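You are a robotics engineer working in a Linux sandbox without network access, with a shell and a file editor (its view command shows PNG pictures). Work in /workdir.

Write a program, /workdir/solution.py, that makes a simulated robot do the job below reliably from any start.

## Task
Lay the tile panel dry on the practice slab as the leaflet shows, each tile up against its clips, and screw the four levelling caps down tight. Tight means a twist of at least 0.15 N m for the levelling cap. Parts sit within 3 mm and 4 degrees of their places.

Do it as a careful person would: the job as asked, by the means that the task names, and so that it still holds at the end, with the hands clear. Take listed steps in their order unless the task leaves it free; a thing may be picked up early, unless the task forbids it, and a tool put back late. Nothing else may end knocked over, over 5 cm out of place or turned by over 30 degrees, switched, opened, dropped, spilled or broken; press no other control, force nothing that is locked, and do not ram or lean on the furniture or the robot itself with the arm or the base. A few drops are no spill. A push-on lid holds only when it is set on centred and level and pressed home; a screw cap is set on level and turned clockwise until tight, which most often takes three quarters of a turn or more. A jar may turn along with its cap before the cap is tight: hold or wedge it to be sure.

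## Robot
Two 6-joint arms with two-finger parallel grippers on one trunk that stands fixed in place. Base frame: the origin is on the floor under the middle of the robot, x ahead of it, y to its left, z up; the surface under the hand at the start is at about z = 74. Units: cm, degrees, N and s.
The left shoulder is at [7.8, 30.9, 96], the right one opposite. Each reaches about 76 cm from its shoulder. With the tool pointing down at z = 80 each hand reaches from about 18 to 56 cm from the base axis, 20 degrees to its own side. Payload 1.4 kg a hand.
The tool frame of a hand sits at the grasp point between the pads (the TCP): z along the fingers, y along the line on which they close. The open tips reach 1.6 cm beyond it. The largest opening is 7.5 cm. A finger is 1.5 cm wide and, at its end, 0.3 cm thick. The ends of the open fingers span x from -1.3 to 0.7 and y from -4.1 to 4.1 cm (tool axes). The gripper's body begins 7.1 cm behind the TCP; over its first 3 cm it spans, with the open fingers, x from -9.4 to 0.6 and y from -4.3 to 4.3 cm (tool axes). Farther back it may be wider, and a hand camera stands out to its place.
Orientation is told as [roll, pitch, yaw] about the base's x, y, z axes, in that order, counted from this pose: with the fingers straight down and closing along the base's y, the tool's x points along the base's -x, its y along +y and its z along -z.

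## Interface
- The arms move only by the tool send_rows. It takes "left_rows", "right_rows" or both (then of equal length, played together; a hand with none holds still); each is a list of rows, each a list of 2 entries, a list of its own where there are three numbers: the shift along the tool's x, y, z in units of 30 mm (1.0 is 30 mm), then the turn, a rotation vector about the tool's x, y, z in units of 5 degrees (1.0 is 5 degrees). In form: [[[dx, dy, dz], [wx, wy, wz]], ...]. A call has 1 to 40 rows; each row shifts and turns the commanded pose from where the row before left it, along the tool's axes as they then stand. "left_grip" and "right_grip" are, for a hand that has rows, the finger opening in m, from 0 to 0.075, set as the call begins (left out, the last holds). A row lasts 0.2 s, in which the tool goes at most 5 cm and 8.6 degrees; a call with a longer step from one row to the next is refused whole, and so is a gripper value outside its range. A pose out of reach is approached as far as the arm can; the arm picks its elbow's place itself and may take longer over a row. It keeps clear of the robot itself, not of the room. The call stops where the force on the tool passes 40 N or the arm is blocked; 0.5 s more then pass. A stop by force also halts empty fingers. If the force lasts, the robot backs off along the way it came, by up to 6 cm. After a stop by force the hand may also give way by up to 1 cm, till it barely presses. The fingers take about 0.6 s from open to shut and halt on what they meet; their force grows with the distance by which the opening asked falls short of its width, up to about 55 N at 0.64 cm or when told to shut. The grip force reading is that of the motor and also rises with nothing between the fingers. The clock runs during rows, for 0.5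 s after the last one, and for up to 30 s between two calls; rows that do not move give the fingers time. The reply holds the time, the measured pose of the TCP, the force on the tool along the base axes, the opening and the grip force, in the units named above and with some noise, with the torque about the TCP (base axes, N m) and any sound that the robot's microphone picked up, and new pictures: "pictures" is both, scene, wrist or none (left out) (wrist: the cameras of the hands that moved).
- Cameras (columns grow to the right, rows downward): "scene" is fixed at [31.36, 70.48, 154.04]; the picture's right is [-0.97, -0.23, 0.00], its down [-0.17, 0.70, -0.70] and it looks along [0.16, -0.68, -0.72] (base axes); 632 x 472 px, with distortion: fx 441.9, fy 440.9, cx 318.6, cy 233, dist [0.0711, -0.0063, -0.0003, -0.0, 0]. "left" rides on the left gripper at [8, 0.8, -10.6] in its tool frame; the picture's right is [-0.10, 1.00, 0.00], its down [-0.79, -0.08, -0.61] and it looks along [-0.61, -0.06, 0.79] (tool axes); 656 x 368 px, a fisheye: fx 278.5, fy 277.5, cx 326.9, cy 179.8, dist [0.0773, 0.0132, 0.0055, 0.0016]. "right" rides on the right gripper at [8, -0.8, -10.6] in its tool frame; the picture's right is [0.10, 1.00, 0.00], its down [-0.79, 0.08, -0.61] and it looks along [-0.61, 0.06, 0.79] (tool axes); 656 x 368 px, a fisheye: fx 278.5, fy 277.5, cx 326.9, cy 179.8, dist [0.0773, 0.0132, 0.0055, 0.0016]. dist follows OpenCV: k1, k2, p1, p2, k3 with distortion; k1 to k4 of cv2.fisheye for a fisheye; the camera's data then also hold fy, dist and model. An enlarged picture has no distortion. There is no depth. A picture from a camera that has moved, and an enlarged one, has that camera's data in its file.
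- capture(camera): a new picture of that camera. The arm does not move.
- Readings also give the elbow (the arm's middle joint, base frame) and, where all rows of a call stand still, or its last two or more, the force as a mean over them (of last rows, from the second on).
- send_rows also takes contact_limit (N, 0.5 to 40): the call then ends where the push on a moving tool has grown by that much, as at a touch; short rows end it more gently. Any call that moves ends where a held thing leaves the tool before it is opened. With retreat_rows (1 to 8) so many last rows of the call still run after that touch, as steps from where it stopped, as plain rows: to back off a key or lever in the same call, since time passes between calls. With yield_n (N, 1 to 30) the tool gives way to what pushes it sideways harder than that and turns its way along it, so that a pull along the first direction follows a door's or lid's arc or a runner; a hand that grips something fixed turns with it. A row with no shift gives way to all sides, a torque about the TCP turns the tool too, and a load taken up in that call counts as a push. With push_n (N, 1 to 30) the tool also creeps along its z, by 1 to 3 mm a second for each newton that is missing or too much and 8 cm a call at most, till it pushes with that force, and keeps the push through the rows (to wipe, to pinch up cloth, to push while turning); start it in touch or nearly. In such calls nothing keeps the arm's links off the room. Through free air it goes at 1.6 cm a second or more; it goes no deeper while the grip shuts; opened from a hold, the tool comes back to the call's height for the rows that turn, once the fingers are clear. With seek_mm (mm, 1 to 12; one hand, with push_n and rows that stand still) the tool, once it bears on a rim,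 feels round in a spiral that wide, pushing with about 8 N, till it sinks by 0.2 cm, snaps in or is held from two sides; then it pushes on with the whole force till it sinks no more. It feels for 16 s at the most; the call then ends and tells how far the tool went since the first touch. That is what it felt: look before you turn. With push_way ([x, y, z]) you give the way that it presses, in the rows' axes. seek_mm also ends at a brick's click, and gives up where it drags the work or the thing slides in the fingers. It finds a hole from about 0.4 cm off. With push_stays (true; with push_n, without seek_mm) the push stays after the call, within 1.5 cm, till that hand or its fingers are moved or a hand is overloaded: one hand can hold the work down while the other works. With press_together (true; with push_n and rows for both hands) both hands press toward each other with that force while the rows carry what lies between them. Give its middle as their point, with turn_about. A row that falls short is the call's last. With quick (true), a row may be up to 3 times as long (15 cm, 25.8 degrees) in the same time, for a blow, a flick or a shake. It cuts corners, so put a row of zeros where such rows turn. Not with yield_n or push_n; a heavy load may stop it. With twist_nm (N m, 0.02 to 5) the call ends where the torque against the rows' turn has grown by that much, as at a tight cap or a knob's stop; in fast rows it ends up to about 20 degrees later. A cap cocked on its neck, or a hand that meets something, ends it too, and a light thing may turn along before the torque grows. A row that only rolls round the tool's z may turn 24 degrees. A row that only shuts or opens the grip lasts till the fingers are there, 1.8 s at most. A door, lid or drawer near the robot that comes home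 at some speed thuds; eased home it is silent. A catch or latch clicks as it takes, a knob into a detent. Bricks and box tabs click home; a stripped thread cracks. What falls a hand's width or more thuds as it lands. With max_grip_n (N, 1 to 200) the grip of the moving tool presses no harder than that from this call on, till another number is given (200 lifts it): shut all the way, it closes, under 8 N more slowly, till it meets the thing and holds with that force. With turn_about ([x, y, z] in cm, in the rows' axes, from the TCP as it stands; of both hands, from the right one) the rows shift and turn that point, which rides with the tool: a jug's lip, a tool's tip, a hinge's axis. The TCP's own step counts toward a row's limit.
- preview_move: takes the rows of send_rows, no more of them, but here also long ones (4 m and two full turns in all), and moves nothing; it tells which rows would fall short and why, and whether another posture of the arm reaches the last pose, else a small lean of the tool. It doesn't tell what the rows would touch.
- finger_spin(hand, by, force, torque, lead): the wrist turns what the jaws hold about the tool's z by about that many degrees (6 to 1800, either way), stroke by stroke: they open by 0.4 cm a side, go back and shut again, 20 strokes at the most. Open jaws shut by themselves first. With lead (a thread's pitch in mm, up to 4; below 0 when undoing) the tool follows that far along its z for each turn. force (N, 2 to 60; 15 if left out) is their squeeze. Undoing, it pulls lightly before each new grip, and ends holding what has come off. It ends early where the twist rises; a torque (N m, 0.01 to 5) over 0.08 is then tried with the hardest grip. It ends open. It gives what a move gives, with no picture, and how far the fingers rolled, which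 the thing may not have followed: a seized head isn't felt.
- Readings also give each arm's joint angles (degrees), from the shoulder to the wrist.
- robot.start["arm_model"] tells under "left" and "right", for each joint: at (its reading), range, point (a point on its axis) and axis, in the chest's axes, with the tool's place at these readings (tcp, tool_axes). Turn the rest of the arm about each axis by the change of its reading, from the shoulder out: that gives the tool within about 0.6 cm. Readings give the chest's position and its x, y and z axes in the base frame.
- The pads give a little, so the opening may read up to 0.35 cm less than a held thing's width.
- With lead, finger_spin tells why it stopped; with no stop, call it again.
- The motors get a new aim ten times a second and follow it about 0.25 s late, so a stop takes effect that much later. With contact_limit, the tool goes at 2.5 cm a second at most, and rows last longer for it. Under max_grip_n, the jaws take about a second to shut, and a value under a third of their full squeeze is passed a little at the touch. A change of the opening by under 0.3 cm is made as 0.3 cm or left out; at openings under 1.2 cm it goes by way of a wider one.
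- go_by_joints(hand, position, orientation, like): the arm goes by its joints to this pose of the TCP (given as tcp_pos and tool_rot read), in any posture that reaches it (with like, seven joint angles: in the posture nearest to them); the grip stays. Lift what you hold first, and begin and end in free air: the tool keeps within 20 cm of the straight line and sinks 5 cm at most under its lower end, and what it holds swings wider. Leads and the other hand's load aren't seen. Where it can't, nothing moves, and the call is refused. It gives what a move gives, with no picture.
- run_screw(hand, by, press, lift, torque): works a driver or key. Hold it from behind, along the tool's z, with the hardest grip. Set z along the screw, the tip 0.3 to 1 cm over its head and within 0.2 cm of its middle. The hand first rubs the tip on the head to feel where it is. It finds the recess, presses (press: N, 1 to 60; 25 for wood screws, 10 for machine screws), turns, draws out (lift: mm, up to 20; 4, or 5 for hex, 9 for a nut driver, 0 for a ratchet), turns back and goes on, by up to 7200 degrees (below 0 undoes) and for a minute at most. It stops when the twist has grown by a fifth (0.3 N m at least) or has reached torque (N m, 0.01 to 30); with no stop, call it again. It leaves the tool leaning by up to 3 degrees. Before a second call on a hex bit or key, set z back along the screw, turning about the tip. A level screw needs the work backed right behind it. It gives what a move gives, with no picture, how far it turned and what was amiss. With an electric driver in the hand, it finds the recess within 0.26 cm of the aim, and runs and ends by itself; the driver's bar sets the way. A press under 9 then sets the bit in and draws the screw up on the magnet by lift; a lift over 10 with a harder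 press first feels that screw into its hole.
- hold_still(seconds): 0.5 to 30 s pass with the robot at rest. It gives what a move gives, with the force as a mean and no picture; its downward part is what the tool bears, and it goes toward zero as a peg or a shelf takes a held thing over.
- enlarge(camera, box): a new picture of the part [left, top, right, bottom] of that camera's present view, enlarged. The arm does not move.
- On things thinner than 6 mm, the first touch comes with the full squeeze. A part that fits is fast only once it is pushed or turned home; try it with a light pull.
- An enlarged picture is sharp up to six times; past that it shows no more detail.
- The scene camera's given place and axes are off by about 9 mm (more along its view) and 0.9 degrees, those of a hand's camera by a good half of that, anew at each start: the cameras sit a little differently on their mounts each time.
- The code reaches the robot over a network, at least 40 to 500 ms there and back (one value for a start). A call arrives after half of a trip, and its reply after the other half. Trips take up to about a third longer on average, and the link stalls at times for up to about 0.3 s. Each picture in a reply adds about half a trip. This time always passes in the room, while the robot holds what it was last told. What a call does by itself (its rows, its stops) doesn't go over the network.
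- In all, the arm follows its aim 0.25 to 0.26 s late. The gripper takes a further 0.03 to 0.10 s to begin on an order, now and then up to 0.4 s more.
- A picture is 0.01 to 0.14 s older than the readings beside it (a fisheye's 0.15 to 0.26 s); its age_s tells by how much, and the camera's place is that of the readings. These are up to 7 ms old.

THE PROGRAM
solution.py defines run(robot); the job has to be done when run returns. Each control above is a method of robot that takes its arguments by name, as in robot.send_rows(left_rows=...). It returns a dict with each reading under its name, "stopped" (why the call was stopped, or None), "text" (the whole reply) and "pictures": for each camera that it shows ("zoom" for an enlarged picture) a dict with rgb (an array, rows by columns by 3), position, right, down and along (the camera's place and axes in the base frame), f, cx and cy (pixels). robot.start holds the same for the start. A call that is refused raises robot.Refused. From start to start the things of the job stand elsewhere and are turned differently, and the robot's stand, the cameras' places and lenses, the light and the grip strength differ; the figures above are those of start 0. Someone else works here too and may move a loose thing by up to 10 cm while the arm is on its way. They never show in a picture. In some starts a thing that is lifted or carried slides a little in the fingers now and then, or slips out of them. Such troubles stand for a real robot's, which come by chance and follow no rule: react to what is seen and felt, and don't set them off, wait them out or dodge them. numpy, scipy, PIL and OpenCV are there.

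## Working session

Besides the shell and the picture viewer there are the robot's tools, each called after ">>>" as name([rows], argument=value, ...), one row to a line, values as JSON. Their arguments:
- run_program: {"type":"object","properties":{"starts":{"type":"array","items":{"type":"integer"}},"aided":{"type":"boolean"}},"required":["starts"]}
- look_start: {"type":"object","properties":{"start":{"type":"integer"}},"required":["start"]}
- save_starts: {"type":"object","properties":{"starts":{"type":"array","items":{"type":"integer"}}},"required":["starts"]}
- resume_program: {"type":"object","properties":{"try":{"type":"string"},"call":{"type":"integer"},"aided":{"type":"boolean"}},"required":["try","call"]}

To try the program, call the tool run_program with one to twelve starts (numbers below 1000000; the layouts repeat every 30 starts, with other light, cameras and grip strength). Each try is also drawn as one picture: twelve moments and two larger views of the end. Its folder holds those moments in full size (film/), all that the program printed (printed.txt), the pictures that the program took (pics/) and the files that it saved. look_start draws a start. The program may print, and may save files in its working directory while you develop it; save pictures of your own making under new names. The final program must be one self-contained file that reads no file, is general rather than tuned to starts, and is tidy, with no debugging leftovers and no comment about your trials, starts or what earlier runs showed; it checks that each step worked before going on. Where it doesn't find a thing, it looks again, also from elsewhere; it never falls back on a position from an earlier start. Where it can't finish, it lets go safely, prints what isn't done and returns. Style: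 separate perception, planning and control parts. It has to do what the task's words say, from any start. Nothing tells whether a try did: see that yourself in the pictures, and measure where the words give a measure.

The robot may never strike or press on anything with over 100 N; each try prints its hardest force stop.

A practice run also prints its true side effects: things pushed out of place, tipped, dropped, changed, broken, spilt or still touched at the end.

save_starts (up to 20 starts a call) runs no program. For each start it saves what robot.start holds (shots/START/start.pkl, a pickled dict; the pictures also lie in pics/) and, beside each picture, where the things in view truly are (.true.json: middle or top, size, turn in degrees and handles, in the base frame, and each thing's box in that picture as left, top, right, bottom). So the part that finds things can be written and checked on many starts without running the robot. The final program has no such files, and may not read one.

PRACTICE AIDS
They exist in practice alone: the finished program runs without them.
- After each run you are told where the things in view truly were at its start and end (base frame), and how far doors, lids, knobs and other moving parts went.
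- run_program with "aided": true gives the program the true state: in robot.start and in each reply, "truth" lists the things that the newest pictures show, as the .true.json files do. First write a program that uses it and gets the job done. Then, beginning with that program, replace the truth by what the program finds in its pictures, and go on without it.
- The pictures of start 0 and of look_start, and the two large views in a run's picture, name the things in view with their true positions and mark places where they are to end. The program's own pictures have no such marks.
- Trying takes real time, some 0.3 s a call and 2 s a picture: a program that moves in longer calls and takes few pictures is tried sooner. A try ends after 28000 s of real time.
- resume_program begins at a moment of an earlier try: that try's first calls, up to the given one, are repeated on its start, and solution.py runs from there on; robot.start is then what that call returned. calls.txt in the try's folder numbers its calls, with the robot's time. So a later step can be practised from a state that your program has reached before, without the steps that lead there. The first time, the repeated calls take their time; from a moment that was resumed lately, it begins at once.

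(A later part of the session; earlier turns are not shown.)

```bash
cd /workdir/dev/src; cat 80_skills.py 60_room.py; cat ../mk.sh; ls ..
```

```text
# =============================================================================
# Control: looking about
# =============================================================================

PARKING = (28.0, 42.0, 96.0)
FIRST_VIEWS = [((36, 12, 97), -20, 10), ((34, 22, 104), -30, 25), ((36, 4, 102), 0, 20), ((40, 26, 98), -55, 10)]
SLAB_VIEWS = [(24, -30, 10, 0), (20, -85, 0, 12), (22, 45, 15, -10), (19, 0, 28, 0)]
BOARD_VIEWS = [(6, 26, 10), (6, 38, 10), (-13, 38, 0), (-13, 26, 0)]
CLOSE_VIEWS = [(-80, 0), (0, 0), (-45, 15), (40, 10)]


class Lookout:
    """Both arms, one at a time, and the scene that they keep in view. held is the part in the
    busy arm's hand and grip tells how it sits there; taken tells how it sat when it was taken, or last slid."""

    def __init__(self, robot):
        self.arms = [Arm(robot, hand) for hand in ("left", "right")]
        self.scene = Scene()
        self.busy = list(self.arms)
        self.held = self.grip = self.taken = None

    def _move(self, arm, posture, opening=None):
        points = [finger_points(*sorted((round(arm.opening, 1), round(opening or arm.opening, 1)))), HAND_BODY]
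        if self.held is not None:
            shape = self.held.kind.shape
            points.append(apply(inverse(self.grip.tool), np.r_[shape.corners, shape.points]))
        terrain = Terrain(self.scene.others(self.held))
        way = passage(arm.calibration, terrain, arm.posture, posture, np.concatenate(points))
        arm.travel(way, [2.5] + [3.0 if self.held else 4.0] * (len(way) - 3) + [1.2, 1.2], opening)

    def park(self, arm):
        self._move(arm, arm.linkage.joints(pose(np.multiply(PARKING, (1, arm.side, 1)), tool_rotation(0))))
        self.busy.remove(arm)

    def use(self, arm):
        for other in [other for other in self.busy if other is not arm]:
            self.park(other)
        if arm not in self.busy:
            arm.take_aim()
        self.busy = [arm]

    def travel(self, arm, tool, opening=None):
        self.use(arm)
        if self.held is None:
            arm.cancel_drift(20)
        self._move(arm, arm.calibration.joints(tool), opening)

    def look(self, arm, closely=None):
        """Takes pictures, and corrects the arm's calibration if the slab shows in them."""
        look = arm.look(closely)
        if self.held is not None:
            self.held.pose = look.tool @ inverse(self.grip.tool)
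        before = look.tool  # DEV
        look.anchored = arm.eye.learn_from_slab(look, self.scene.parts)
        REC.note(tag="look", hand=arm.hand, eye=look.eye, tool=look.tool, pred=before, ok=look.anchored, fit=arm.eye.last and (arm.eye.last.agreement, arm.eye.last.seen), grey=arm.eye.grey, w=look.opening, nv=len(look.views), parts=[(p.kind.name, p.pose, p.placed) for p in self.scene.parts])  # DEV
        return look

    def view(self, arm, point, distance, yaw, tilt, roll=0.0, closely=None):
        """A look at a point, or None where the arm can't get one."""
        tool = viewpoint(arm.calibration, np.array(point, float), distance, yaw, tilt, roll)
        if tool is None:
            return None
        self.travel(arm, tool, WIDEST_OPENING)
        return self.look(arm, closely)

    def find_slab(self, arm):
        self.use(arm)
        for position, yaw, tilt in FIRST_VIEWS:
            if arm.eye.knows_slab:
                break
            tool = pose(np.multiply(position, (1, arm.side, 1)), tool_rotation(yaw * arm.side, tilt))
            self._move(arm, arm.linkage.joints(tool), WIDEST_OPENING)
            arm.eye.find_slab(arm.picture(), arm.joints, arm.slack, arm.opening)
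        return arm.eye.knows_slab

    def calibrate(self, arm):
        """Learns the arm's errors from looks at the slab and at its own fingers."""
        fingers_seen = 0
        for distance, yaw, tilt, roll in SLAB_VIEWS:
            look = self.view(arm, (0, 3 * arm.side, 0), distance, yaw * arm.side, tilt, roll * arm.side)
            if look is not None and fingers_seen < 2:
                arm.enlarge(look, apply(look.tool, [(0, 4.5, 1.5), (0, -4.5, -2)]))
                fingers_seen += arm.eye.learn_from_fingers(look)

    def survey(self, arm):
        for x, y, tilt in BOARD_VIEWS:
            look = self.view(arm, (x, y * arm.side, BOARD_Z), 30, 0, tilt)
            if look is not None:
                self.scene.update(look)

    def nearest_arm(self, point):
        """The arm whose shoulder is nearest to a point; the busy one is kept unless it is much farther."""
        return min(self.arms, key=lambda arm: norm(arm.calibration.shoulder - point) - 8 * (arm in self.busy))

    def search_round(self, point, kind):
        """Looks for what is lacking of a kind: first round a point, then all over the bench.
        The longer that takes, the less sure a find has to be."""
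        spots = [np.array((x, y, BOARD_Z)) for x in (-14, 0, 14) for y in range(-45, 46, 15)]
        spots.sort(key=lambda spot: norm(spot - point))
        for count, (spot, yaw) in enumerate([(point, 0), (point, 40), (point, -40)] + [(spot, 0) for spot in spots]):
            if kind not in self.scene.lacking(0.9 - 0.04 * count):
                break
            look = self.view(self.nearest_arm(spot), spot, 26, yaw, 10)
            if look is not None:
                self.scene.update(look, kind)
            print(f"   #{REC.n} search", [(p.centre.round(1).tolist(), round(p.credit, 2)) for p in self.scene.parts if p.kind is kind and not p.placed])  # DEV
        return kind not in self.scene.lacking()

    def inspect(self, place, part, from_here=False):
        """Looks at a part from one side after another till it is plain whether it sits in a place.
        Gives None if it does not show; one that sat there before is taken to do so unless it plainly doesn't."""
        guess, level, looks, credits = part.pose, place.levelled(part), [], []
        for yaw, tilt in [(None, None)] * from_here + CLOSE_VIEWS:
            corners = apply(part.pose, part.kind.shape.corners)
            arm = self.busy[0] if yaw is None else self.nearest_arm(part.centre)
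            look = self.look(arm, corners) if yaw is None else self.view(
                arm, part.centre, 15 + part.kind.shape.radius / 2, yaw * arm.side, tilt, closely=corners)
            if look is None or not look.anchored:
                print(f"   #{REC.n} inspect", yaw, "no look" if look is None else "not anchored")  # DEV
                continue
            looks.append(look)
            credits = self.scene.refine(part, guess, level, looks)
            print(f"   #{REC.n} inspect", yaw, np.array(credits), place.error(part), "sd", np.sqrt(np.diag(part.spread)), place.admits(part), place.is_plain(part)); REC.note(tag="rest", kind=part.kind.name, pose=part.pose, place=place.pose)  # DEV
            harmless = place.admits(part) or place.gap(part) > LARGEST_GAP
            well_seen = sum(credits) > (1.0 if part.kind is TRIM else 0.75)
            if well_seen and place.is_plain(part) and (harmless or len(credits) > 2):
                break
        if credits and (harmless or place.is_plain(part) or not part.placed):
            part.credit = max(credits)
            return place.admits(part)
        part.pose = guess
        gone = 2 * sum(self.scene.is_gone(part, look) for look in looks) > len(looks)
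        return True if part.placed and not gone else None


# =============================================================================
# Planning: where the hand has room, and what the arms reach
# =============================================================================

HOPELESS = 30.0
HOUSING_POINTS = [(x, y, z) for x in np.linspace(-9.4, 0.6, 8) for y in np.linspace(-4.3, 4.3, 7) for z in (-7.1, -10.1)
                  if x in (-9.4, 0.6) or abs(y) == 4.3]
CAMERA_POINTS = [(x, y, z) for x, z in ((9.0, -9.84), (10.5, -11.8), (5.0, -10.5)) for y in (-2.0, -0.7, 0.7, 2.0)]
WRIST_POINTS = [(x - 4.4, y, z) for depth in (-14.0, -19.0) for x, y, z in ring(4.8, depth, 10)]
HAND_BODY = np.array(HOUSING_POINTS + CAMERA_POINTS + WRIST_POINTS)


@functools.lru_cache(maxsize=64)
def finger_points(closed, opened):
    """Points along the edges of the fingers, over all the way between two openings."""
    sections = np.array(FINGER_SECTIONS[::-1]).T
    points = []
    for z in np.r_[np.linspace(FINGER_TIP, -1.4, 8), np.linspace(-2.0, -5.0, 5)]:
        least, greatest, thickness = (np.interp(z, sections[0], column) for column in sections[1:])
        ys = np.linspace(closed / 2 + 0.1, opened / 2 + thickness, 3 if z > -1 else 2)
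        xs = np.linspace(least, greatest, 3 if z > 1 else 2)
        points += [(x, side * y, z) for x in xs for y in ys for side in (1, -1)]
    return np.array(points)


class Terrain:
    """The height of whatever lies about, as maps that are grown sideways by several margins.

    The boards are not looked for: their level counts everywhere, except round a part to be taken
    that is seen to lie lower."""

    CELL, LOW, HIGH = 0.15, np.array([-36.0, -68.0]), np.array([30.0, 66.0])
    MARGINS = (0.0, 0.1, 0.35, 0.7, 1.6)

    def __init__(self, parts, taken=None):
        heights = np.full(np.ceil((self.HIGH - self.LOW) / self.CELL).astype(int), BOARD_Z, np.float32)
        self._raise(heights, Part(SLAB, np.eye(4)))
        for centres, half, depth in (POCKETS, POCKET_HALF, POCKET_DEPTH), (GROOVES, GROOVE_HALF, GROOVE_DEPTH):
            for centre in centres:
                heights[self._patch(np.array(oblong(*half, 0.0, centre)))[0]] = -depth
        for part in parts:
            self._raise(heights, part)
        if taken is not None:
            self._sink(heights, taken)
        self.maps = np.stack([cv2.dilate(heights, cv2.getStructuringElement(cv2.MORPH_ELLIPSE, (size, size)))
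                              for size in (2 * round(margin / self.CELL) + 1 for margin in self.MARGINS)])

    def _cells(self, points):
        return ((np.clip(points[..., :2], self.LOW, self.HIGH - self.CELL) - self.LOW) / self.CELL).astype(int)

    def _patch(self, corners, border=0.0):
        """The cells round some points, and where they lie."""
        low, high = self._cells(corners.min(axis=0) - border), self._cells(corners.max(axis=0) + border) + 1
        cells = np.s_[low[0]:high[0], low[1]:high[1]]
        return cells, (np.stack(np.mgrid[cells], -1) + 0.5) * self.CELL + self.LOW

    def _raise(self, heights, part):
        for solid in part.kind.shape.solids:
            cells, places = self._patch(apply(part.pose, solid.corners))
            planes = solid.planes @ inverse(part.pose)
            slope = np.where(np.abs(planes[:, 2]) < 1e-4, 1e-4, planes[:, 2])
            levels = -(places @ planes[:, :2].T + planes[:, 3]) / slope
            top, bottom = levels[..., slope > 0].min(axis=-1), levels[..., slope < 0].max(axis=-1)
            heights[cells] = np.where(top > bottom, np.maximum(heights[cells], top), heights[cells])

    def _sink(self, heights, part):
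        corners = apply(part.pose, part.kind.shape.corners)
        patch, lowest = heights[self._patch(corners, 3.0)[0]], corners[:, 2].min()
        ground = (patch == BOARD_Z) | (patch < lowest + 0.15)
        patch[ground] = np.minimum(patch[ground], lowest)

    def heights(self, points, margin=0.0):
        cells = self._cells(points)
        return self.maps[self.MARGINS.index(margin)][cells[..., 0], cells[..., 1]]

    def gaps(self, poses, points, margins):
        """For each margin and each pose, the least height over the terrain of points that ride with it."""
        poses = np.float32(poses)
        placed = np.float32(points) @ poses[:, :3, :3].transpose(0, 2, 1) + poses[:, None, :3, 3]
        cells = self._cells(placed)
        index = cells[..., 0] * self.maps.shape[2] + cells[..., 1]
        return [(placed[..., 2] - self.maps[self.MARGINS.index(margin)].take(index)).min(axis=1) for margin in margins]

    def crowding(self, tools, closed, opened):
        """A cost for how near the hand comes to things, at each of some poses."""
        fingers = self.gaps(tools, finger_points(closed, opened), (0.1, 0.35, 0.7))
        touch, close, near = (np.clip(-gap, 0, 1) for gap in fingers)
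        body, round_body = self.gaps(tools, HAND_BODY, (0.7, 1.6))
        front = (tools[:, 0, :3] @ HAND_BODY[::5].T).max(axis=1) + tools[:, 0, 3]
        return (45 * touch + 2.0 * np.minimum(4 * close, 1) + 0.5 * np.minimum(4 * near, 1)
                + 40 * np.clip(0.6 - body, 0, 1) + np.clip(1 - round_body / 2.2, 0, 1) ** 2
                + (np.maximum(front - BACK_OF_BENCH, 0) / 4) ** 2)


def strain(calibration, tools):
    """A cost for how near poses of the tool bring an arm to the ends of its joints, or to a barred posture."""
    joints = calibration.rough_joints(tools)
    spare = np.minimum(joints - LOWEST_JOINTS, HIGHEST_JOINTS - joints)
    cost = (np.maximum(1 - spare / (12, 12, 18, 10, 25, 12), 0) ** 2).sum(axis=-1) * 1.5
    for posture in calibration.linkage.barred:
        cost += 5 * np.exp(-(((joints - posture) / (10, 10, 14, 20, 25, 50)) ** 2).sum(axis=-1))
    return np.where(spare.min(axis=-1) > 4.0, cost, np.inf)


def viewpoint(calibration, point, distance, yaw, tilt, roll=0.0):
    """A pose from which the hand's camera sees a point, turned as nearly as asked as the arm allows."""
    options = list(itertools.product((0, -20, 20, -40, 40), (0, -10, 10, 20, 30), (0, 3, 6, 10, 15, 20)))
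    inward = unit((calibration.shoulder - point) * (1, 1, 0))
    tools = []
    for more_yaw, more_tilt, back in options:
        rotation = tool_rotation(yaw + more_yaw, tilt + more_tilt, roll)
        position = point + inward * back - rotation @ (calibration.camera()[:3, 3] + distance * unit((-0.37, 0, 0.93)))
        tools.append(pose(np.maximum(position, (-np.inf, -np.inf, 6.5)), rotation))
    costs = strain(calibration, np.array(tools)) + ((np.array(options) / (30, 18, 6)) ** 2).sum(axis=1)
    return tools[np.argmin(costs)] if np.isfinite(costs.min()) else None


def passage(calibration, terrain, start, goal, points, headroom=1.3):
    """Postures from one to another, raised so that points that ride with the tool clear the terrain."""
    count = 3 + int(np.abs(goal - start).max() / 4)
    postures = np.linspace(start, goal, count)
    for _ in range(2):
        tools = np.array([calibration.tool(posture, 0.0) for posture in postures])
        lifts = ndimage.maximum_filter1d(np.maximum(headroom - terrain.gaps(tools, points, (1.6,))[0], 0), 3)
        for posture, lift in zip(postures, lifts):
            posture += np.degrees(lift / (calibration.linkage.levers(posture)[1] + 40)) * np.array([0, -1, 0, 1, 0, 0])
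    return [*np.minimum(postures, HIGHEST_JOINTS - 2), goal]
#!/bin/bash
# mk.sh [experiment.py] : builds solution.py with recorder; "final" builds the clean one
cd /workdir/dev
if [ "$1" = final ]; then cat src/*.py | grep -v '# DEV$' > ../solution.py
else cat src/*.py $1 rec.py > ../solution.py; fi
python3 -m py_compile ../solution.py && wc -l ../solution.py
an1.py
an2.py
an3.py
an4.py
an5.py
an6.py
an7.py
ba.py
base0.py
cal.pkl
cal2.pkl
cal3.pkl
ds.py
ds2.py
dump.py
e_a.py
e_b.py
e_c.py
e_d.py
ed.py
eng0.py
exp
fing.pkl
kin0.py
lib.py
lib2.py
lin.pkl
lint.py
mk.sh
mkcal.py
mock.py
montage.py
p1.py
p2.py
p3.py
p4.py
rec.py
src
src_017
src_018
src_019
src_020
src_021
src_022
src_023
src_bak_1227a
src_bak_1227b
t1.py
t10.py
t11.py
t12.py
t13.py
t14.py
t15.py
t16.py
t17.py
t18.py
t19.py
t2.py
t20.py
t21.py
t22.py
t23.py
t3.py
t30.py
t31.py
t32.py
t33.py
t34.py
t35.py
t4.py
t40.py
t41.py
t42.py
t43.py
t44.py
t45.py
t46.py
t47.py
t48.py
t49.py
t5.py
t50.py
t51.py
t52.py
t53.py
t54.py
t55.py
t56.py
t57.py
t58.py
t59.py
t6.py
t60.py
t61.py
t62.py
t63.py
t64.py
t65.py
t66.py
t67.py
t68.py
t69.py
t7.py
t70.py
t71.py
t72.py
t73.py
t74.py
t75.py
t76.py
t77.py
t78.py
t8.py
t9.py
t_cal.py
t_cal2.py
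t_kin.py
t_slab.py
tp.py
tr.py
tri.py
truth.py
tx.py
view
vw.py
```

```bash
cd /workdir/dev/src; cat 62_grips.py 64_routes.py
```

```text
# =============================================================================
# Planning: how parts can be held, and where they go
# =============================================================================

@functools.cache
def symmetries(kind):
    """The turns that leave a part looking the same."""
    turns = [flat_pose((0, 0, 0), yaw) for yaw in range(0, 360, 15 if kind is CAP else 180)]
    if kind is TRIM:
        turns += [turned_about(p, X_AXIS * 180, kind.shape.centre) for p in turns]
    return np.array(turns)


@dataclass(eq=False)
class Grip:
    """The tool's pose in a part's frame, and the part's width between the pads."""
    tool: np.ndarray
    width: float
    cost: float = 0.0

    def opening(self, gap):
        """An opening that leaves a gap on either side; the jaws make no narrow opening exactly."""
        return min(max(self.width + 2 * gap, 1.3), WIDEST_OPENING)


def pinch(yaw, tilt, point, width, cost=0.0, tips=None):
    """A grip with the middle of the pads at a point or, if given, with the fingertips at that height."""
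    rotation = tool_rotation(yaw, tilt)
    tool = pose(point - rotation[:, 2] * 0.8, rotation)
    if tips is not None:
        tool[2, 3] += tips - apply(tool, [(-0.6, 0, FINGER_TIP), (0.6, 0, FINGER_TIP)])[:, 2].min()
    return Grip(tool, width, cost + min(max(abs(tilt - 10) - 12, 0) / 25, 1.3) ** 2)


@functools.cache
def grips(kind):
    tilts = (-15, 0, 10, 20, 30, 38, 46)
    if kind.sort == "tile":
        return [pinch(90, tilt, (0, along, 0), 5.0, (along / 4) ** 2, 0.2)
                for tilt in tilts for along in (-3, -1.5, 0, 1.5, 3)]
    if kind is TRIM:
        pairs = list(itertools.product(tilts, range(-6, 7, 2)))
        upright = [pinch(0, tilt, (along, 0, 0), 1.0, (along / 4.5) ** 2, 0.6) for tilt, along in pairs]
        lying = [pinch(0, tilt, (along, 0, 0), 1.3, (along / 4.5) ** 2, -0.3) for tilt, along in pairs]
        on_side = pose(kind.shape.centre, turn(X_AXIS * 90))
        return upright + [Grip(on_side @ grip.tool, grip.width, grip.cost) for grip in lying]
    tilts += (58, 72, 90, 110, 122, 128, 134, 140, 160, 180, -30, -40, -50, -70, -90, -110, -130, -155)
    if kind is CLIP:
        options = [pinch(yaw, tilt, (0, 0, height), width, cost + abs(height - 2.2))
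                   for yaw, width, cost in ((90, 0.29, 0.0), (0, 1.46, 0.3)) for tilt in tilts for height in (2.2, 2.6)]
        options += [pinch(yaw, tilt, (0, 0, 0.1), width, 1.5) for yaw, width in ((90, 3.0), (0, 3.6))
                    for tilt in tilts if abs(tilt) > 60]
    else:
        options = [pinch(0, tilt, (0, 0, height), width, cost) for tilt in tilts
                   for height, width, cost in ((2.4, 2.6, 0.0), (2.9, 2.6, 0.6), (0.3, 3.76, 1.5))]
    return [grip for grip in options
            if kind.shape.distance(apply(grip.tool, finger_points(grip.width, grip.width))).min() > 0.04]


@functools.cache
def approaches(kind, grip):
    """The tool's poses in the part's frame from which a grip comes about, and their costs.
    A trim may be taken with the hand rolled over, for reach: it squares up between the pads."""
    tools, costs = [grip.tool], [0.0]
    for roll in (12, -12, 22, -22, 32, -32) if kind is TRIM else ():
        down = -UP if grip.width < 1.1 else Y_AXIS
        rolled = turned_about(grip.tool, X_AXIS * roll, kind.shape.centre)
        deepest = (apply(rolled, finger_points(grip.width, grip.opening(0.65))) @ down).max()
        tools.append(shifted(rolled, down * ((kind.shape.corners @ down).max() - 0.15 - deepest)))
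        costs.append(0.6 + abs(roll) / 12)
    return np.array(tools), np.array(costs)


@dataclass
class Stage:
    """A part's pose on its way, the point on which it bears there, and the way it is pushed against its guides."""
    pose: np.ndarray
    point: np.ndarray
    push: np.ndarray


@dataclass(eq=False)
class Way:
    """How a part comes to rest: from that height down to its first stage, then on through the others.
    A way that binds the part can't be gone back."""
    stages: list
    height: float
    rest: np.ndarray
    cost: float = 0.0
    binds: bool = False

    @property
    def poses(self):
        return np.array([shifted(self.stages[0].pose, UP * self.height)] + [stage.pose for stage in self.stages])


def straight_down(end, rest):
    return Way([Stage(end, end[:3, 3], np.zeros(3))], 2.0, rest)


def edge_first(rest, half, toward, steps, height, cost=0.0):
    """A way on which a part leans toward a corner of its place, touches down a little short of it
    and slides up to the guides there. Each step has the leans toward x and toward y, and by how
    much the part is short in x and in y."""
    toward, stages = np.array([*toward, 0.0]), []
    corner, guided = toward * (*half, 0.0), np.array([*steps[0][1], 0.0]) > 0
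    for leans, short in steps:
        leans, short = np.array([*leans, 0.0]), np.array([*short, 0.0])
        leaning = turned_about(rest, np.cross(UP, toward * leans), rest[:3, 3] + corner)
        stages.append(Stage(shifted(leaning, -toward * short), rest[:3, 3] + corner * (leans > 0) - toward * short,
                            toward * (guided & (short == 0))))
    return Way(stages, height, rest, cost)


@dataclass(eq=False)
class Place:
    """Where a part belongs, and the ways of bringing it there. outward points to where a tile that
    has to be pushed up to its clips comes from. It is disturbed if a try at it has gone wrong since its
    neighbours were checked, and faulty if its part seems amiss and can't be put right."""
    name: str
    kind: Kind
    pose: np.ndarray
    ways: list
    outward: np.ndarray = None
    part: Part = None
    tries: int = 0
    rejections: int = 0
    tight: bool = False
    disturbed: bool = False
    faulty: bool = False

    def error(self, part):
        """The twist from this place to a part."""
        turns = [turn_vector(alike[:3, :3] @ self.pose[:3, :3].T) for alike in part.pose @ symmetries(self.kind)]
        return np.r_[part.centre - apply(self.pose, self.kind.shape.centre), min(turns, key=norm)]

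    def levelled(self, part):
        """The pose that a part has if it lies level between the guides of this place, and its spread."""
        free = np.array([self.outward is not None, False, self.kind is CAP, False, False, self.kind is not TRIM])
        sigmas = np.where(free, (0.2, 0.2, 0.4, 0.2, 0.2, 1.5), (0.09, 0.08, 0.06, 0.2, 0.2, 0.4))
        return moved(self.pose, self.error(part) * free), spread_of(sigmas[:3], sigmas[3:])

    def excess(self, part):
        """By how much a part's errors pass their limits. A cap may stand anywhere on its thread.
        Where a part can't be got to sit better, the task's own limits will do."""
        error, limits = self.error(part), SEATING_LIMITS[self.kind.sort]
        if self.kind is CAP:
            error[2] -= np.clip(error[2], 0, THREAD_LENGTH)
        return np.abs(error) - (limits if self.rejections < 3 else np.maximum(limits, TASK_LIMITS))

    def admits(self, part):
        return bool((self.excess(part) < 0).all())

    def is_plain(self, part):
        """Whether a part has been measured well enough to tell if it sits in this place."""
        excess, sigmas = self.excess(part), np.sqrt(np.diag(part.spread))
        return (excess > 2 * sigmas).any() or (excess < -sigmas).all()

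    def gap(self, part):
        """How far a tile that lies flat in line with its clips has to be pushed to be up against them."""
        error = self.error(part)
        if self.outward is None or np.any(np.abs(error) > (2.0, 0.45, 0.3, 2.0, 3.0, 10.0)):
            return 0.0
        return error[:3] @ self.outward + 4.5 * math.radians(abs(error[5]))

    def borders(self, other):
        return other is not self and norm(other.pose[:2, 3] - self.pose[:2, 3]) < 8


CORNERS = list(itertools.product((1, -1), repeat=2))
SEATING_LIMITS = {"trim": (0.22, 0.22, 0.2, 8.0, 0.9, 1.5), "clip": (0.17, 0.17, 0.2, 2.4, 2.4, 3.5),
                  "tile": (0.27, 0.38, 0.23, 1.7, 2.6, 3.0), "cap": (0.45, 0.45, 0.4, 10.0, 10.0, 180.0)}
TASK_LIMITS = (0.3, 0.3, 0.3, 4.0, 4.0, 4.0)
FINGER_ROOM, LARGEST_GAP, LARGEST_CLAMPED_GAP = 0.7, 0.15, 0.35


def trim_place(x, y):
    """A trim comes in from the outer side of its groove, where no tile can be in its way."""
    rest = flat_pose((x, y, -GROOVE_DEPTH))
    steps = [((1.3, 15), (0.35, 0.28)), ((1.3, 15), (0, 0.28)), ((0, 15), (0, 0.28)),
             ((0, 14), (0, 0)), ((0, 3), (0, 0))]
    ways = [edge_first(rest, (7.85, 0.5), corner, steps, 2.0) for corner in CORNERS if corner[1] * y < 0]
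    return Place(f"the edge trim at y = {y:.0f}", TRIM, rest, ways)


def clip_place(x, y):
    rest = flat_pose((x, y, -POCKET_DEPTH))
    ways = [edge_first(rest, (1.5, 1.8), corner, [(leans, (0.36, 0.36)), (leans, (0, 0))], 2.0, (max(leans) - 6) / 15)
            for corner in CORNERS for leans in ((6, 6), (13, 6), (6, 13))]
    return Place(f"the clip at x = {x:.0f}, y = {y:.0f}", CLIP, rest, ways)


def tile_place(kind, row, column):
    """Tiles of the middle row go down between the clips' straps, hardly short, or a corner would catch on one.
    The others are set down a little farther out, where a finger has room, and are then pushed up to their clips.
    A tile whose inner edge is raised has no guide to slide against."""
    rest = flat_pose((row * ROW_PITCH, column * TILE_PITCH, 0.0))
    start, ends = shifted(rest, X_AXIS * row * FINGER_ROOM), [-column] if column else (1, -1)
    rolls = [(1, 0)] + [(side, roll) for side in (1, -1) for roll in ((7, 14, 20) if row else (6,))]
    ways, short = [], 0.33 if row else 0.06
    for end, (side, roll) in itertools.product(ends, rolls):
        unguided = side == row and roll > 0
        if unguided:
            steps = [((roll, 0), (0, 0.04))] * 3
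        else:
            steps = [((roll, 7), (0, short)), ((roll, 7), (0, 0)), ((roll, 0.5), (0, 0))]
        ways.append(edge_first(start, (2.5, 5.0), (side, end), steps, 2.2 if row else 3.6, roll / 12 + 0.3 * unguided))
    name = f"the {kind.name} in the {('near', 'middle', 'far')[row + 1]} row at y = {rest[1, 3]:.0f}"
    return Place(name, kind, shifted(rest, -X_AXIS * row * 0.05), ways, X_AXIS * row if row else None)


def cap_place(x, y):
    """A cap is set on its thread and given a first turn."""
    rest = flat_pose((x, y, TILE_THICKNESS))
    top = rest[:3, 3] + UP * THREAD_LENGTH
    stages = [Stage(flat_pose(top, yaw), top, np.zeros(3)) for yaw in (0, -50)]
    return Place(f"the cap at x = {x:.0f}, y = {y:.0f}", CAP, rest, [Way(stages, 1.5, stages[-1].pose, binds=True)])


def leaflet_steps():
    """The places of each step, in the leaflet's order."""
    rows = (0, (WHITE, BLACK, WHITE)), (1, (GREEN, WHITE, GREEN)), (-1, (GREEN, WHITE, GREEN))
    return [[trim_place(*groove) for groove in GROOVES], [clip_place(*pocket) for pocket in POCKETS],
            *([tile_place(kind, row, column) for kind, column in zip(kinds, (1, 0, -1))] for row, kinds in rows),
            [cap_place(*pocket) for pocket in POCKETS]]


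# =============================================================================
# Planning: which arm takes a part how, and where it is set down in between if it has to be
# =============================================================================

PICK_GAPS, RELEASE_GAP, RELAY_COST = ((0.65, 0.0), (0.25, 1.0)), 0.2, 2.0


def backed_off(tools, height):
    """Poses above others, in the plane of the pads."""
    closing = tools[..., :3, 1]
    return shifted(tools, unit(UP - closing * closing[..., 2:]) * height)


def pick_hover(tools):
    return backed_off(tools, 5.0)


def unlikeness(tools, tool):
    """How much poses differ from one; a cm counts like ten degrees."""
    return np.linalg.norm((tools - tool) * (4, 4, 4, 1), axis=(-2, -1))


def pick_costs(calibration, terrain, tools, grip, gap):
    costs = np.maximum(strain(calibration, tools), strain(calibration, pick_hover(tools))) + tools[..., 2, 1] ** 2
    costs[tools[..., 2, 2] > -0.4] = np.inf
    possible = np.isfinite(costs)
    costs[possible] += terrain.crowding(tools[possible], grip.width, grip.opening(gap))
    return costs


def put_costs(calibration, terrain, tools, grip):
    """Costs of ways, given by the tool's poses along them in the last axis but two."""
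    costs = strain(calibration, tools).max(axis=-1)
    possible = np.isfinite(costs)
    costs[possible] += terrain.crowding(tools[possible][:, -1], grip.width, grip.opening(RELEASE_GAP))
    return costs


def spare_spots(part, terrain, loose):
    """Poses in which a part can rest on the slab or on laid tiles, and a cost for each.
    They had better keep clear of some loose parts."""
    shape, lying = part.kind.shape, part.kind.sort in ("cap", "clip") and lean_of(part.pose) > 60
    rotations = [turn(UP * yaw) for yaw in range(0, 180, {"cap": 180, "clip": 45}.get(part.kind.sort, 30))]
    rotations += [turn(UP * yaw) @ part.pose[:3, :3] for yaw in range(0, 360, 30) if lying]
    spots, costs = [], []
    for rotation in rotations:
        skin = (shape.skin[0] - shape.centre) @ rotation.T
        bottom = ((shape.corners - shape.centre) @ rotation.T)[:, 2].min()
        for x, y in itertools.product(np.arange(-8.5, 9, 2.83), np.arange(-13.5, 14, 3.0)):
            under = terrain.heights(skin + (x, y, 0))
            level = under.max()
            if (-0.1 < level < TILE_THICKNESS + 0.25 and (under > level - 0.15).mean() > 0.8
                    and terrain.heights(skin + (x, y, 0), 0.7).max() < level + 0.15):
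                spots.append(pose((x, y, level - bottom) - rotation @ shape.centre, rotation))
                near = any(other.distance(skin + (x, y, level)).min() < 3 for other in loose)
                costs.append(0.7 * (level > 0.5) + 0.5 * (under < level - 0.15).mean() + 4 * near)
    return np.array(spots).reshape(-1, 4, 4), np.array(costs)


def release_leans(kind):
    """Leans from which a part falls onto its underside when it is let go, with their costs."""
    angles = {"tile": (12,), "trim": (15, 30), "clip": (20, 38), "cap": (15, 28)}[kind.sort]
    axes = {"tile": (X_AXIS, Y_AXIS), "trim": (X_AXIS,), "clip": (X_AXIS, Y_AXIS), "cap": (Y_AXIS,)}[kind.sort]
    leans = []
    for axis, angle, sign in itertools.product(axes, angles, (1, -1)):
        leaning = pose(rotation=turn(axis * angle * sign))
        leans.append((shifted(leaning, UP * (0.1 - apply(leaning, kind.shape.corners)[:, 2].min())), 1.0 + angle / 20))
    return leans


@dataclass
class Pick:
    arm: object
    grip: Grip
    tool: np.ndarray
    opening: float
    cost: float

    def is_near(self, other):
        apart = np.abs(twist_between(other.tool, self.tool))
        return self.arm is other.arm and apart[:3].max() < 1.5 and apart[3:].max() < 10


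def grip_made(part, pick, tool, opening):
    """The grip that has come about where the fingers have shut with the tool at this pose.
    The part has squared up between the pads; a trim's width tells on which of its sides."""
    planned = inverse(pick.grip.tool)
    centre = apply(planned, part.kind.shape.centre)
    found = turned_about(planned, Y_AXIS * twist_between(np.eye(4), inverse(tool) @ pick.tool)[4], centre)
    found, width = shifted(found, (apply(inverse(tool), part.centre) - centre) * (1, 0, 1)), pick.grip.width
    if part.kind is TRIM and (opening > 1.03) != (width > 1.1):
        found, width = leant(TRIM, found, [X_AXIS * 90])[0], 2.3 - width
    return Grip(inverse(found), width)


@dataclass
class Put:
    """poses: those of the way, turned as the part is held."""
    way: Way
    poses: np.ndarray
    cost: float
    is_final: bool


class Route:
    """The best means of bringing one part to a place: straight there, or over spare spots from
    which the other arm, or another grip, takes it on."""

    def __init__(self, arms, part, place, scene):
        self.arms, self.part, self.place, self.scene = arms, part, place, scene
        self.turns, self.holds = symmetries(part.kind), list(itertools.product(arms, grips(part.kind)))
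        self.terrain = Terrain(scene.others(part))
        self.breadth, self.leans = 0, [(np.eye(4), 0.0)]
        self.spots, self.spot_costs, self.onward = np.zeros((0, 4, 4)), np.zeros(0), np.zeros(0)
        self.direct = self.remaining = np.array([self._to_place(*hold)[0].min() for hold in self.holds])
        self.picks = self._picks()

    def _picks(self, begun=None, loyalty=0.0):
        """For each hold the best way to take the part: like the pick that is begun, unlike those that have failed."""
        terrain, picks = Terrain(self.scene.others(self.part), self.part), []
        for arm, grip in self.holds:
            tools, extras = approaches(self.part.kind, grip)
            tools = self.part.pose @ self.turns[:, None] @ tools
            if begun is not None:
                extras = extras + loyalty * np.minimum(unlikeness(tools, begun.tool) / 2 + (arm is not begun.arm), 1.0)
            for letdown in self.scene.letdowns_at(self.part):
                alike = np.exp(-(unlikeness(tools, letdown.tool) / 2.5) ** 2)
                extras = extras + 0.5 + (letdown.hand == arm.hand) * (0.3 + 2.5 * alike)
            options = [(pick_costs(arm.calibration, terrain, tools, grip, gap) + extras + extra, gap)
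                       for gap, extra in PICK_GAPS]
            costs, gap = min(options, key=lambda option: option[0].min())
            picks.append(Pick(arm, grip, tools[lowest_at(costs)], grip.opening(gap), costs.min() + grip.cost))
        return picks

    def _to_place(self, arm, grip):
        """Costs and tool poses by way and turn."""
        ways = self.place.ways
        tools = np.array([way.poses for way in ways])[:, None] @ (self.turns @ grip.tool)[:, None]
        return put_costs(arm.calibration, self.terrain, tools, grip) + [[way.cost] for way in ways], tools

    def _to_spots(self, arm, grip):
        """Costs and final tool poses by spot, lean and turn."""
        upright, leans = self.spots[:, 2, 2] > 0.9, np.array([lean for lean, _ in self.leans])
        tools = self.spots[:, None, None] @ (self.turns @ leans[:, None] @ grip.tool)
        costs = put_costs(arm.calibration, self.terrain, np.stack([shifted(tools, UP * 2), tools], -3), grip)
        costs[~upright, 1:] = np.inf
        return costs + [[cost] for _, cost in self.leans], tools

    def _from_spots(self, arm, grip):
        tools = self.spots[:, None] @ (self.turns @ grip.tool)
        return pick_costs(arm.calibration, self.terrain, tools, grip, PICK_GAPS[0][0]).min(axis=1) + grip.cost

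    def widen(self, cost):
        """Where a cost is too high, allows for relays first and then for letting go at a lean.
        Works out for each spare spot, and from that for each hold, the cost of the rest of the way.
        Gives whether anything has been allowed for."""
        if self.breadth == 2 or cost < (RELAY_COST + 1.5, 9.0)[self.breadth]:
            return False
        self.breadth += 1
        if self.breadth == 1:
            loose = [other for other in self.scene.others(self.part) if not other.placed and over_slab(other.centre)]
            self.spots, self.spot_costs = spare_spots(self.part, self.terrain, loose)
        else:
            self.leans += release_leans(self.part.kind)
        if len(self.spots):
            taking = np.array([self._from_spots(*hold) for hold in self.holds])
            leaving = np.array([self._to_spots(*hold)[0].min(axis=(1, 2)) for hold in self.holds])
            for _ in range(4):
                self.onward = (taking + self.remaining[:, None]).min(axis=0) + self.spot_costs + RELAY_COST
                self.remaining = np.minimum(self.direct, (leaving + self.onward).min(axis=1))
        return True

    @property
    def cost(self):
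        return min(pick.cost + remaining for pick, remaining in zip(self.picks, self.remaining))

    def pick(self):
        """The best way to take the part; None if there is none."""
        costs = [pick.cost + remaining for pick, remaining in zip(self.picks, self.remaining)]
        return self.picks[np.argmin(costs)] if min(costs) < HOPELESS else None

    def renew(self, begun, loyalty):
        """The best pick after a closer look; the one that is begun is kept unless another is better by the loyalty."""
        self.terrain, self.picks = Terrain(self.scene.others(self.part)), self._picks(begun, loyalty)
        return self.pick()

    def put(self, arm, grip, aside=False):
        """The best way to set the part down from a hold, if asked on a spare spot; None if there is none."""
        costs, tools = self._to_place(arm, grip)
        costs += HOPELESS * aside
        best = lowest_at(costs)
        put = Put(self.place.ways[best[0]], tools[best] @ inverse(grip.tool), costs[best], True)
        if len(self.spots):
            costs, tools = self._to_spots(arm, grip)
            costs += np.minimum(self.onward, 20.0)[:, None, None]
            best = lowest_at(costs)
            if costs[best] < put.cost:
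                way = straight_down(tools[best] @ inverse(grip.tool), self.spots[best[0]])
                put = Put(way, way.poses, costs[best], False)
        if self.widen(put.cost - 0.5):
            return self.put(arm, grip, aside)
        return put if put.cost < 2 * HOPELESS else None


def best_route(arms, candidates, scene, place):
    """The cheapest route to a place for any of some parts."""
    routes = [Route(arms, part, place, scene) for part in candidates]
    handiest = min(routes, key=lambda route: min(pick.cost for pick in route.picks))
    for _ in range(2):
        handiest.widen(min(route.cost for route in routes))
    return min(routes, key=lambda route: route.cost)
```

```bash
cd /workdir; ls runs/023_start221/pics | head -20; ls runs/023_start221/pics | grep png | sed 's/.*_//' | sort | uniq -c; cat dev/montage.py; cat runs/023_start221/pics/$(ls runs/023_start221/pics | grep json | sed -n 40p); cat dev/rec.py
```

```text
000_left.json
000_left.png
000_right.json
000_right.png
000_scene.json
000_scene.png
004_left.json
004_left.png
006_left.json
006_left.png
007_zoom.json
007_zoom.png
010_left.json
010_left.png
011_zoom.json
011_zoom.png
014_left.json
014_left.png
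016_left.json
016_left.png
    120 left.png
     52 right.png
      1 scene.png
    150 zoom.png
import sys, cv2, numpy as np
def montage(files, out, cols=3, scale=1.0):
    ims=[cv2.imread(f) if isinstance(f,str) else f for f in files]
    ims=[cv2.resize(i,None,fx=scale,fy=scale,interpolation=cv2.INTER_AREA if scale<1 else cv2.INTER_CUBIC) for i in ims]
    h=max(i.shape[0] for i in ims); w=max(i.shape[1] for i in ims)
    rows=(len(ims)+cols-1)//cols
    M=np.zeros((rows*h,cols*w,3),np.uint8)
    for k,i in enumerate(ims):
        M[k//cols*h:k//cols*h+i.shape[0],k%cols*w:k%cols*w+i.shape[1]]=i
    cv2.imwrite(out,M)
if __name__=='__main__':
    montage(sys.argv[4:],sys.argv[1],int(sys.argv[2]),float(sys.argv[3]))
{"position": [54.6, -37.69, 90.74], "right": [-0.9995, 0.0259, 0.0184], "down": [0.0317, 0.7771, 0.6286], "along": [0.002, 0.6289, -0.7775], "f": 278.5, "cx": 326.9, "cy": 179.8, "fy": 277.5, "dist": [0.0773, 0.0132, 0.0055, 0.0016], "model": "fisheye", "age_s": 0.188}

# ---- dev recorder
import pickle as _pk,copy as _cp,time as _tm,os as _os,datetime as _dt
_T0=_dt.datetime.now();_LIMIT=100*60
def _real():return (_dt.datetime.now()-_T0).total_seconds()
class _Enough(BaseException):pass
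np.set_printoptions(precision=2,suppress=True,linewidth=170)
def desc(T):
    y=T[:3,1];return f'{T[:3,3].round(1)} yaw{math.degrees(math.atan2(-y[0],y[1])):.0f} t{math.degrees(math.asin(-T[2,0])):.0f} r{math.degrees(math.asin(y[2])):.0f}'
_ARM=('aim','joints','slack','goal','opening','bend')
class _Rec:
    def __init__(s,robot):
        s._r=robot;s.Refused=robot.Refused;s.start=robot.start;s._f=open('rec.pkl','wb');s.n=0;s.t=0;s._put('start',{},robot.start)
    def _put(s,name,kw,r):
        r=dict(r);r['pictures']={k:{a:b for a,b in p.items() if a!='rgb'} for k,p in r.get('pictures',{}).items()}
        if name=='start':s._start=r
        _pk.dump((name,kw,r),s._f);s._f.flush()
    def note(s,**kw):_pk.dump(('note',kw,s.n),s._f);s._f.flush()
    def checkpoint(s,job):
        h=job.hands;P=job.scene.parts;print(f'-- #{s.n} t {s.t:.0f} real {_real():.0f} cpu {_tm.process_time():.0f}')
        if h.held is None:s.note(tag='ck',start=s._start,n=s.n,busy=[a.hand for a in h.busy],
            arms=[dict({k:getattr(a,k) for k in _ARM},cal=(a.calibration.state,a.calibration.spread,a.calibration.base),grey=a.eye.grey,lag=(a.lag.weights,a.lag.spread)) for a in h.arms],
            parts=[(p.kind.name,p.pose,p.spread,p.credit,p.placed) for p in P],places=[(P.index(p.part) if p.part in P else None,p.tries,getattr(p,'tight',False)) for p in job.places])
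    def restore(s,ck):
        s.start=s._start=ck['start'];job=Job(s);h=job.hands;K={k.name:k for k in STOCK}
        for a,d in zip(h.arms,ck['arms']):
            for k in _ARM:setattr(a,k,d[k])
            a.calibration.state,a.calibration.spread,a.calibration.base=d['cal'];a.eye.grey=d['grey'];a.eye.knows_slab=True;a.lag.weights,a.lag.spread=d['lag']
        h.busy=[a for a in h.arms if a.hand in ck['busy']];job.scene.parts=P=[Part(K[p[0]],*p[1:]) for p in ck['parts']]
        for p,(i,t,tight) in zip(job.places,ck['places']):p.part=None if i is None else P[i];p.tries=t;p.tight=tight
        return job
    def __getattr__(s,name):
        f=getattr(s._r,name)
        def g(**kw):
            if _real()>_LIMIT:raise _Enough()
            try:r=f(**kw)
            except s.Refused as e:
                _pk.dump(('refused',kw,str(e)),s._f);raise
            s.n+=1;s.t=r.get('time',s.t);s._put(name,kw,r);return r
        return g
_run=run
def run(robot):
    global REC
    REC=_Rec(robot)
    import sys;out=sys.stdout;sys.stdout=open('log.txt','w',buffering=1)
    try:_run(REC)
    except _Enough:print('TIME LIMIT')
    finally:
        print(f'END #{REC.n} t {REC.t:.0f} real {_real():.0f} cpu {_tm.process_time():.0f}');sys.stdout=out;print(''.join(open('log.txt').readlines()[-2:])[-260:])
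```

```bash
cd /workdir; cat > dev/mz.py <<'E'
import sys,glob,cv2,json,numpy as np,os
# mz.py RUN FROM TO [step] [kind] : montage of pictures with numbers
run,a,b=sys.argv[1],int(sys.argv[2]),int(sys.argv[3]);step=int(sys.argv[4]) if len(sys.argv)>4 else 1
kind=sys.argv[5] if len(sys.argv)>5 else 'wrist'
fs=[f for f in sorted(glob.glob(f'/workdir/runs/{run}/pics/*.png'),key=lambda f:int(os.path.basename(f).split('_')[0])) if a<=int(os.path.basename(f).split('_')[0])<=b and (('zoom' in f)==(kind=='zoom') or kind=='all')][::step]
cols=int(sys.argv[6]) if len(sys.argv)>6 else 4
w=1600//cols;h=int(w*368/656) if kind=='wrist' else int(w*.7)
M=np.zeros(((len(fs)+cols-1)//cols*h,cols*w,3),np.uint8)
for k,f in enumerate(fs):
    i=cv2.imread(f);s=min(w/i.shape[1],h/i.shape[0]);i=cv2.resize(i,None,fx=s,fy=s,interpolation=cv2.INTER_AREA)[:h,:w]
    cv2.putText(i,os.path.basename(f)[:-4],(3,14),0,.5,(255,255,0),1)
    M[k//cols*h:k//cols*h+i.shape[0],k%cols*w:k%cols*w+i.shape[1]]=i
cv2.imwrite('/tmp/mz.png',M);print(len(fs),M.shape)
E
ls runs/023_start221/pics | grep png | grep -v zoom | sed 's/.png//' | sort -n | tr '\n' ' '; python3 dev/mz.py 023_start221 180 520 1 wrist 5
```

```text
000_left 000_right 000_scene 004_left 006_left 010_left 014_left 016_left 019_left 022_left 025_left 028_left 033_right 036_right 039_right 044_right 046_right 049_right 052_right 055_right 058_right 061_right 067_right 071_right 081_right 087_right 094_left 100_right 105_right 109_right 118_right 124_right 133_right 140_right 145_right 148_right 154_right 157_right 163_right 169_right 175_left 181_right 186_right 190_right 195_right 201_right 205_right 211_right 215_right 221_right 226_right 233_right 238_left 244_right 249_right 252_right 258_right 264_right 267_right 273_right 281_right 284_right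 286_right 288_right 290_right 293_right 299_left 302_left 305_left 308_left 312_left 315_left 317_left 319_left 322_left 325_left 330_left 333_left 336_left 343_left 347_left 354_left 361_left 369_left 379_left 385_left 388_left 396_left 403_left 410_left 421_left 424_left 429_left 432_left 440_left 447_left 454_left 464_left 470_left 473_left 480_left 487_left 495_left 505_left 510_left 513_left 520_left 528_left 535_left 545_left 548_left 554_left 557_left 564_left 571_left 578_left 589_left 594_left 597_left 604_left 611_left 619_left 629_left 634_left 637_left 644_left 651_left 659_left 669_left 672_left 677_left 680_left 688_left 695_left 702_left 712_left 717_left 720_left 728_left 735_left 742_left 752_left 757_left 760_left 768_left 775_left 782_left 792_left 795_left 800_left 803_left 811_left 818_left 825_left 835_left 840_left 843_left 850_left 858_left 865_left 875_left 880_left 883_left 890_left 897_left 905_left 915_left 918_left 923_left 926_left 933_left 940_left 947_left 66 (2506, 1600, 3)
```

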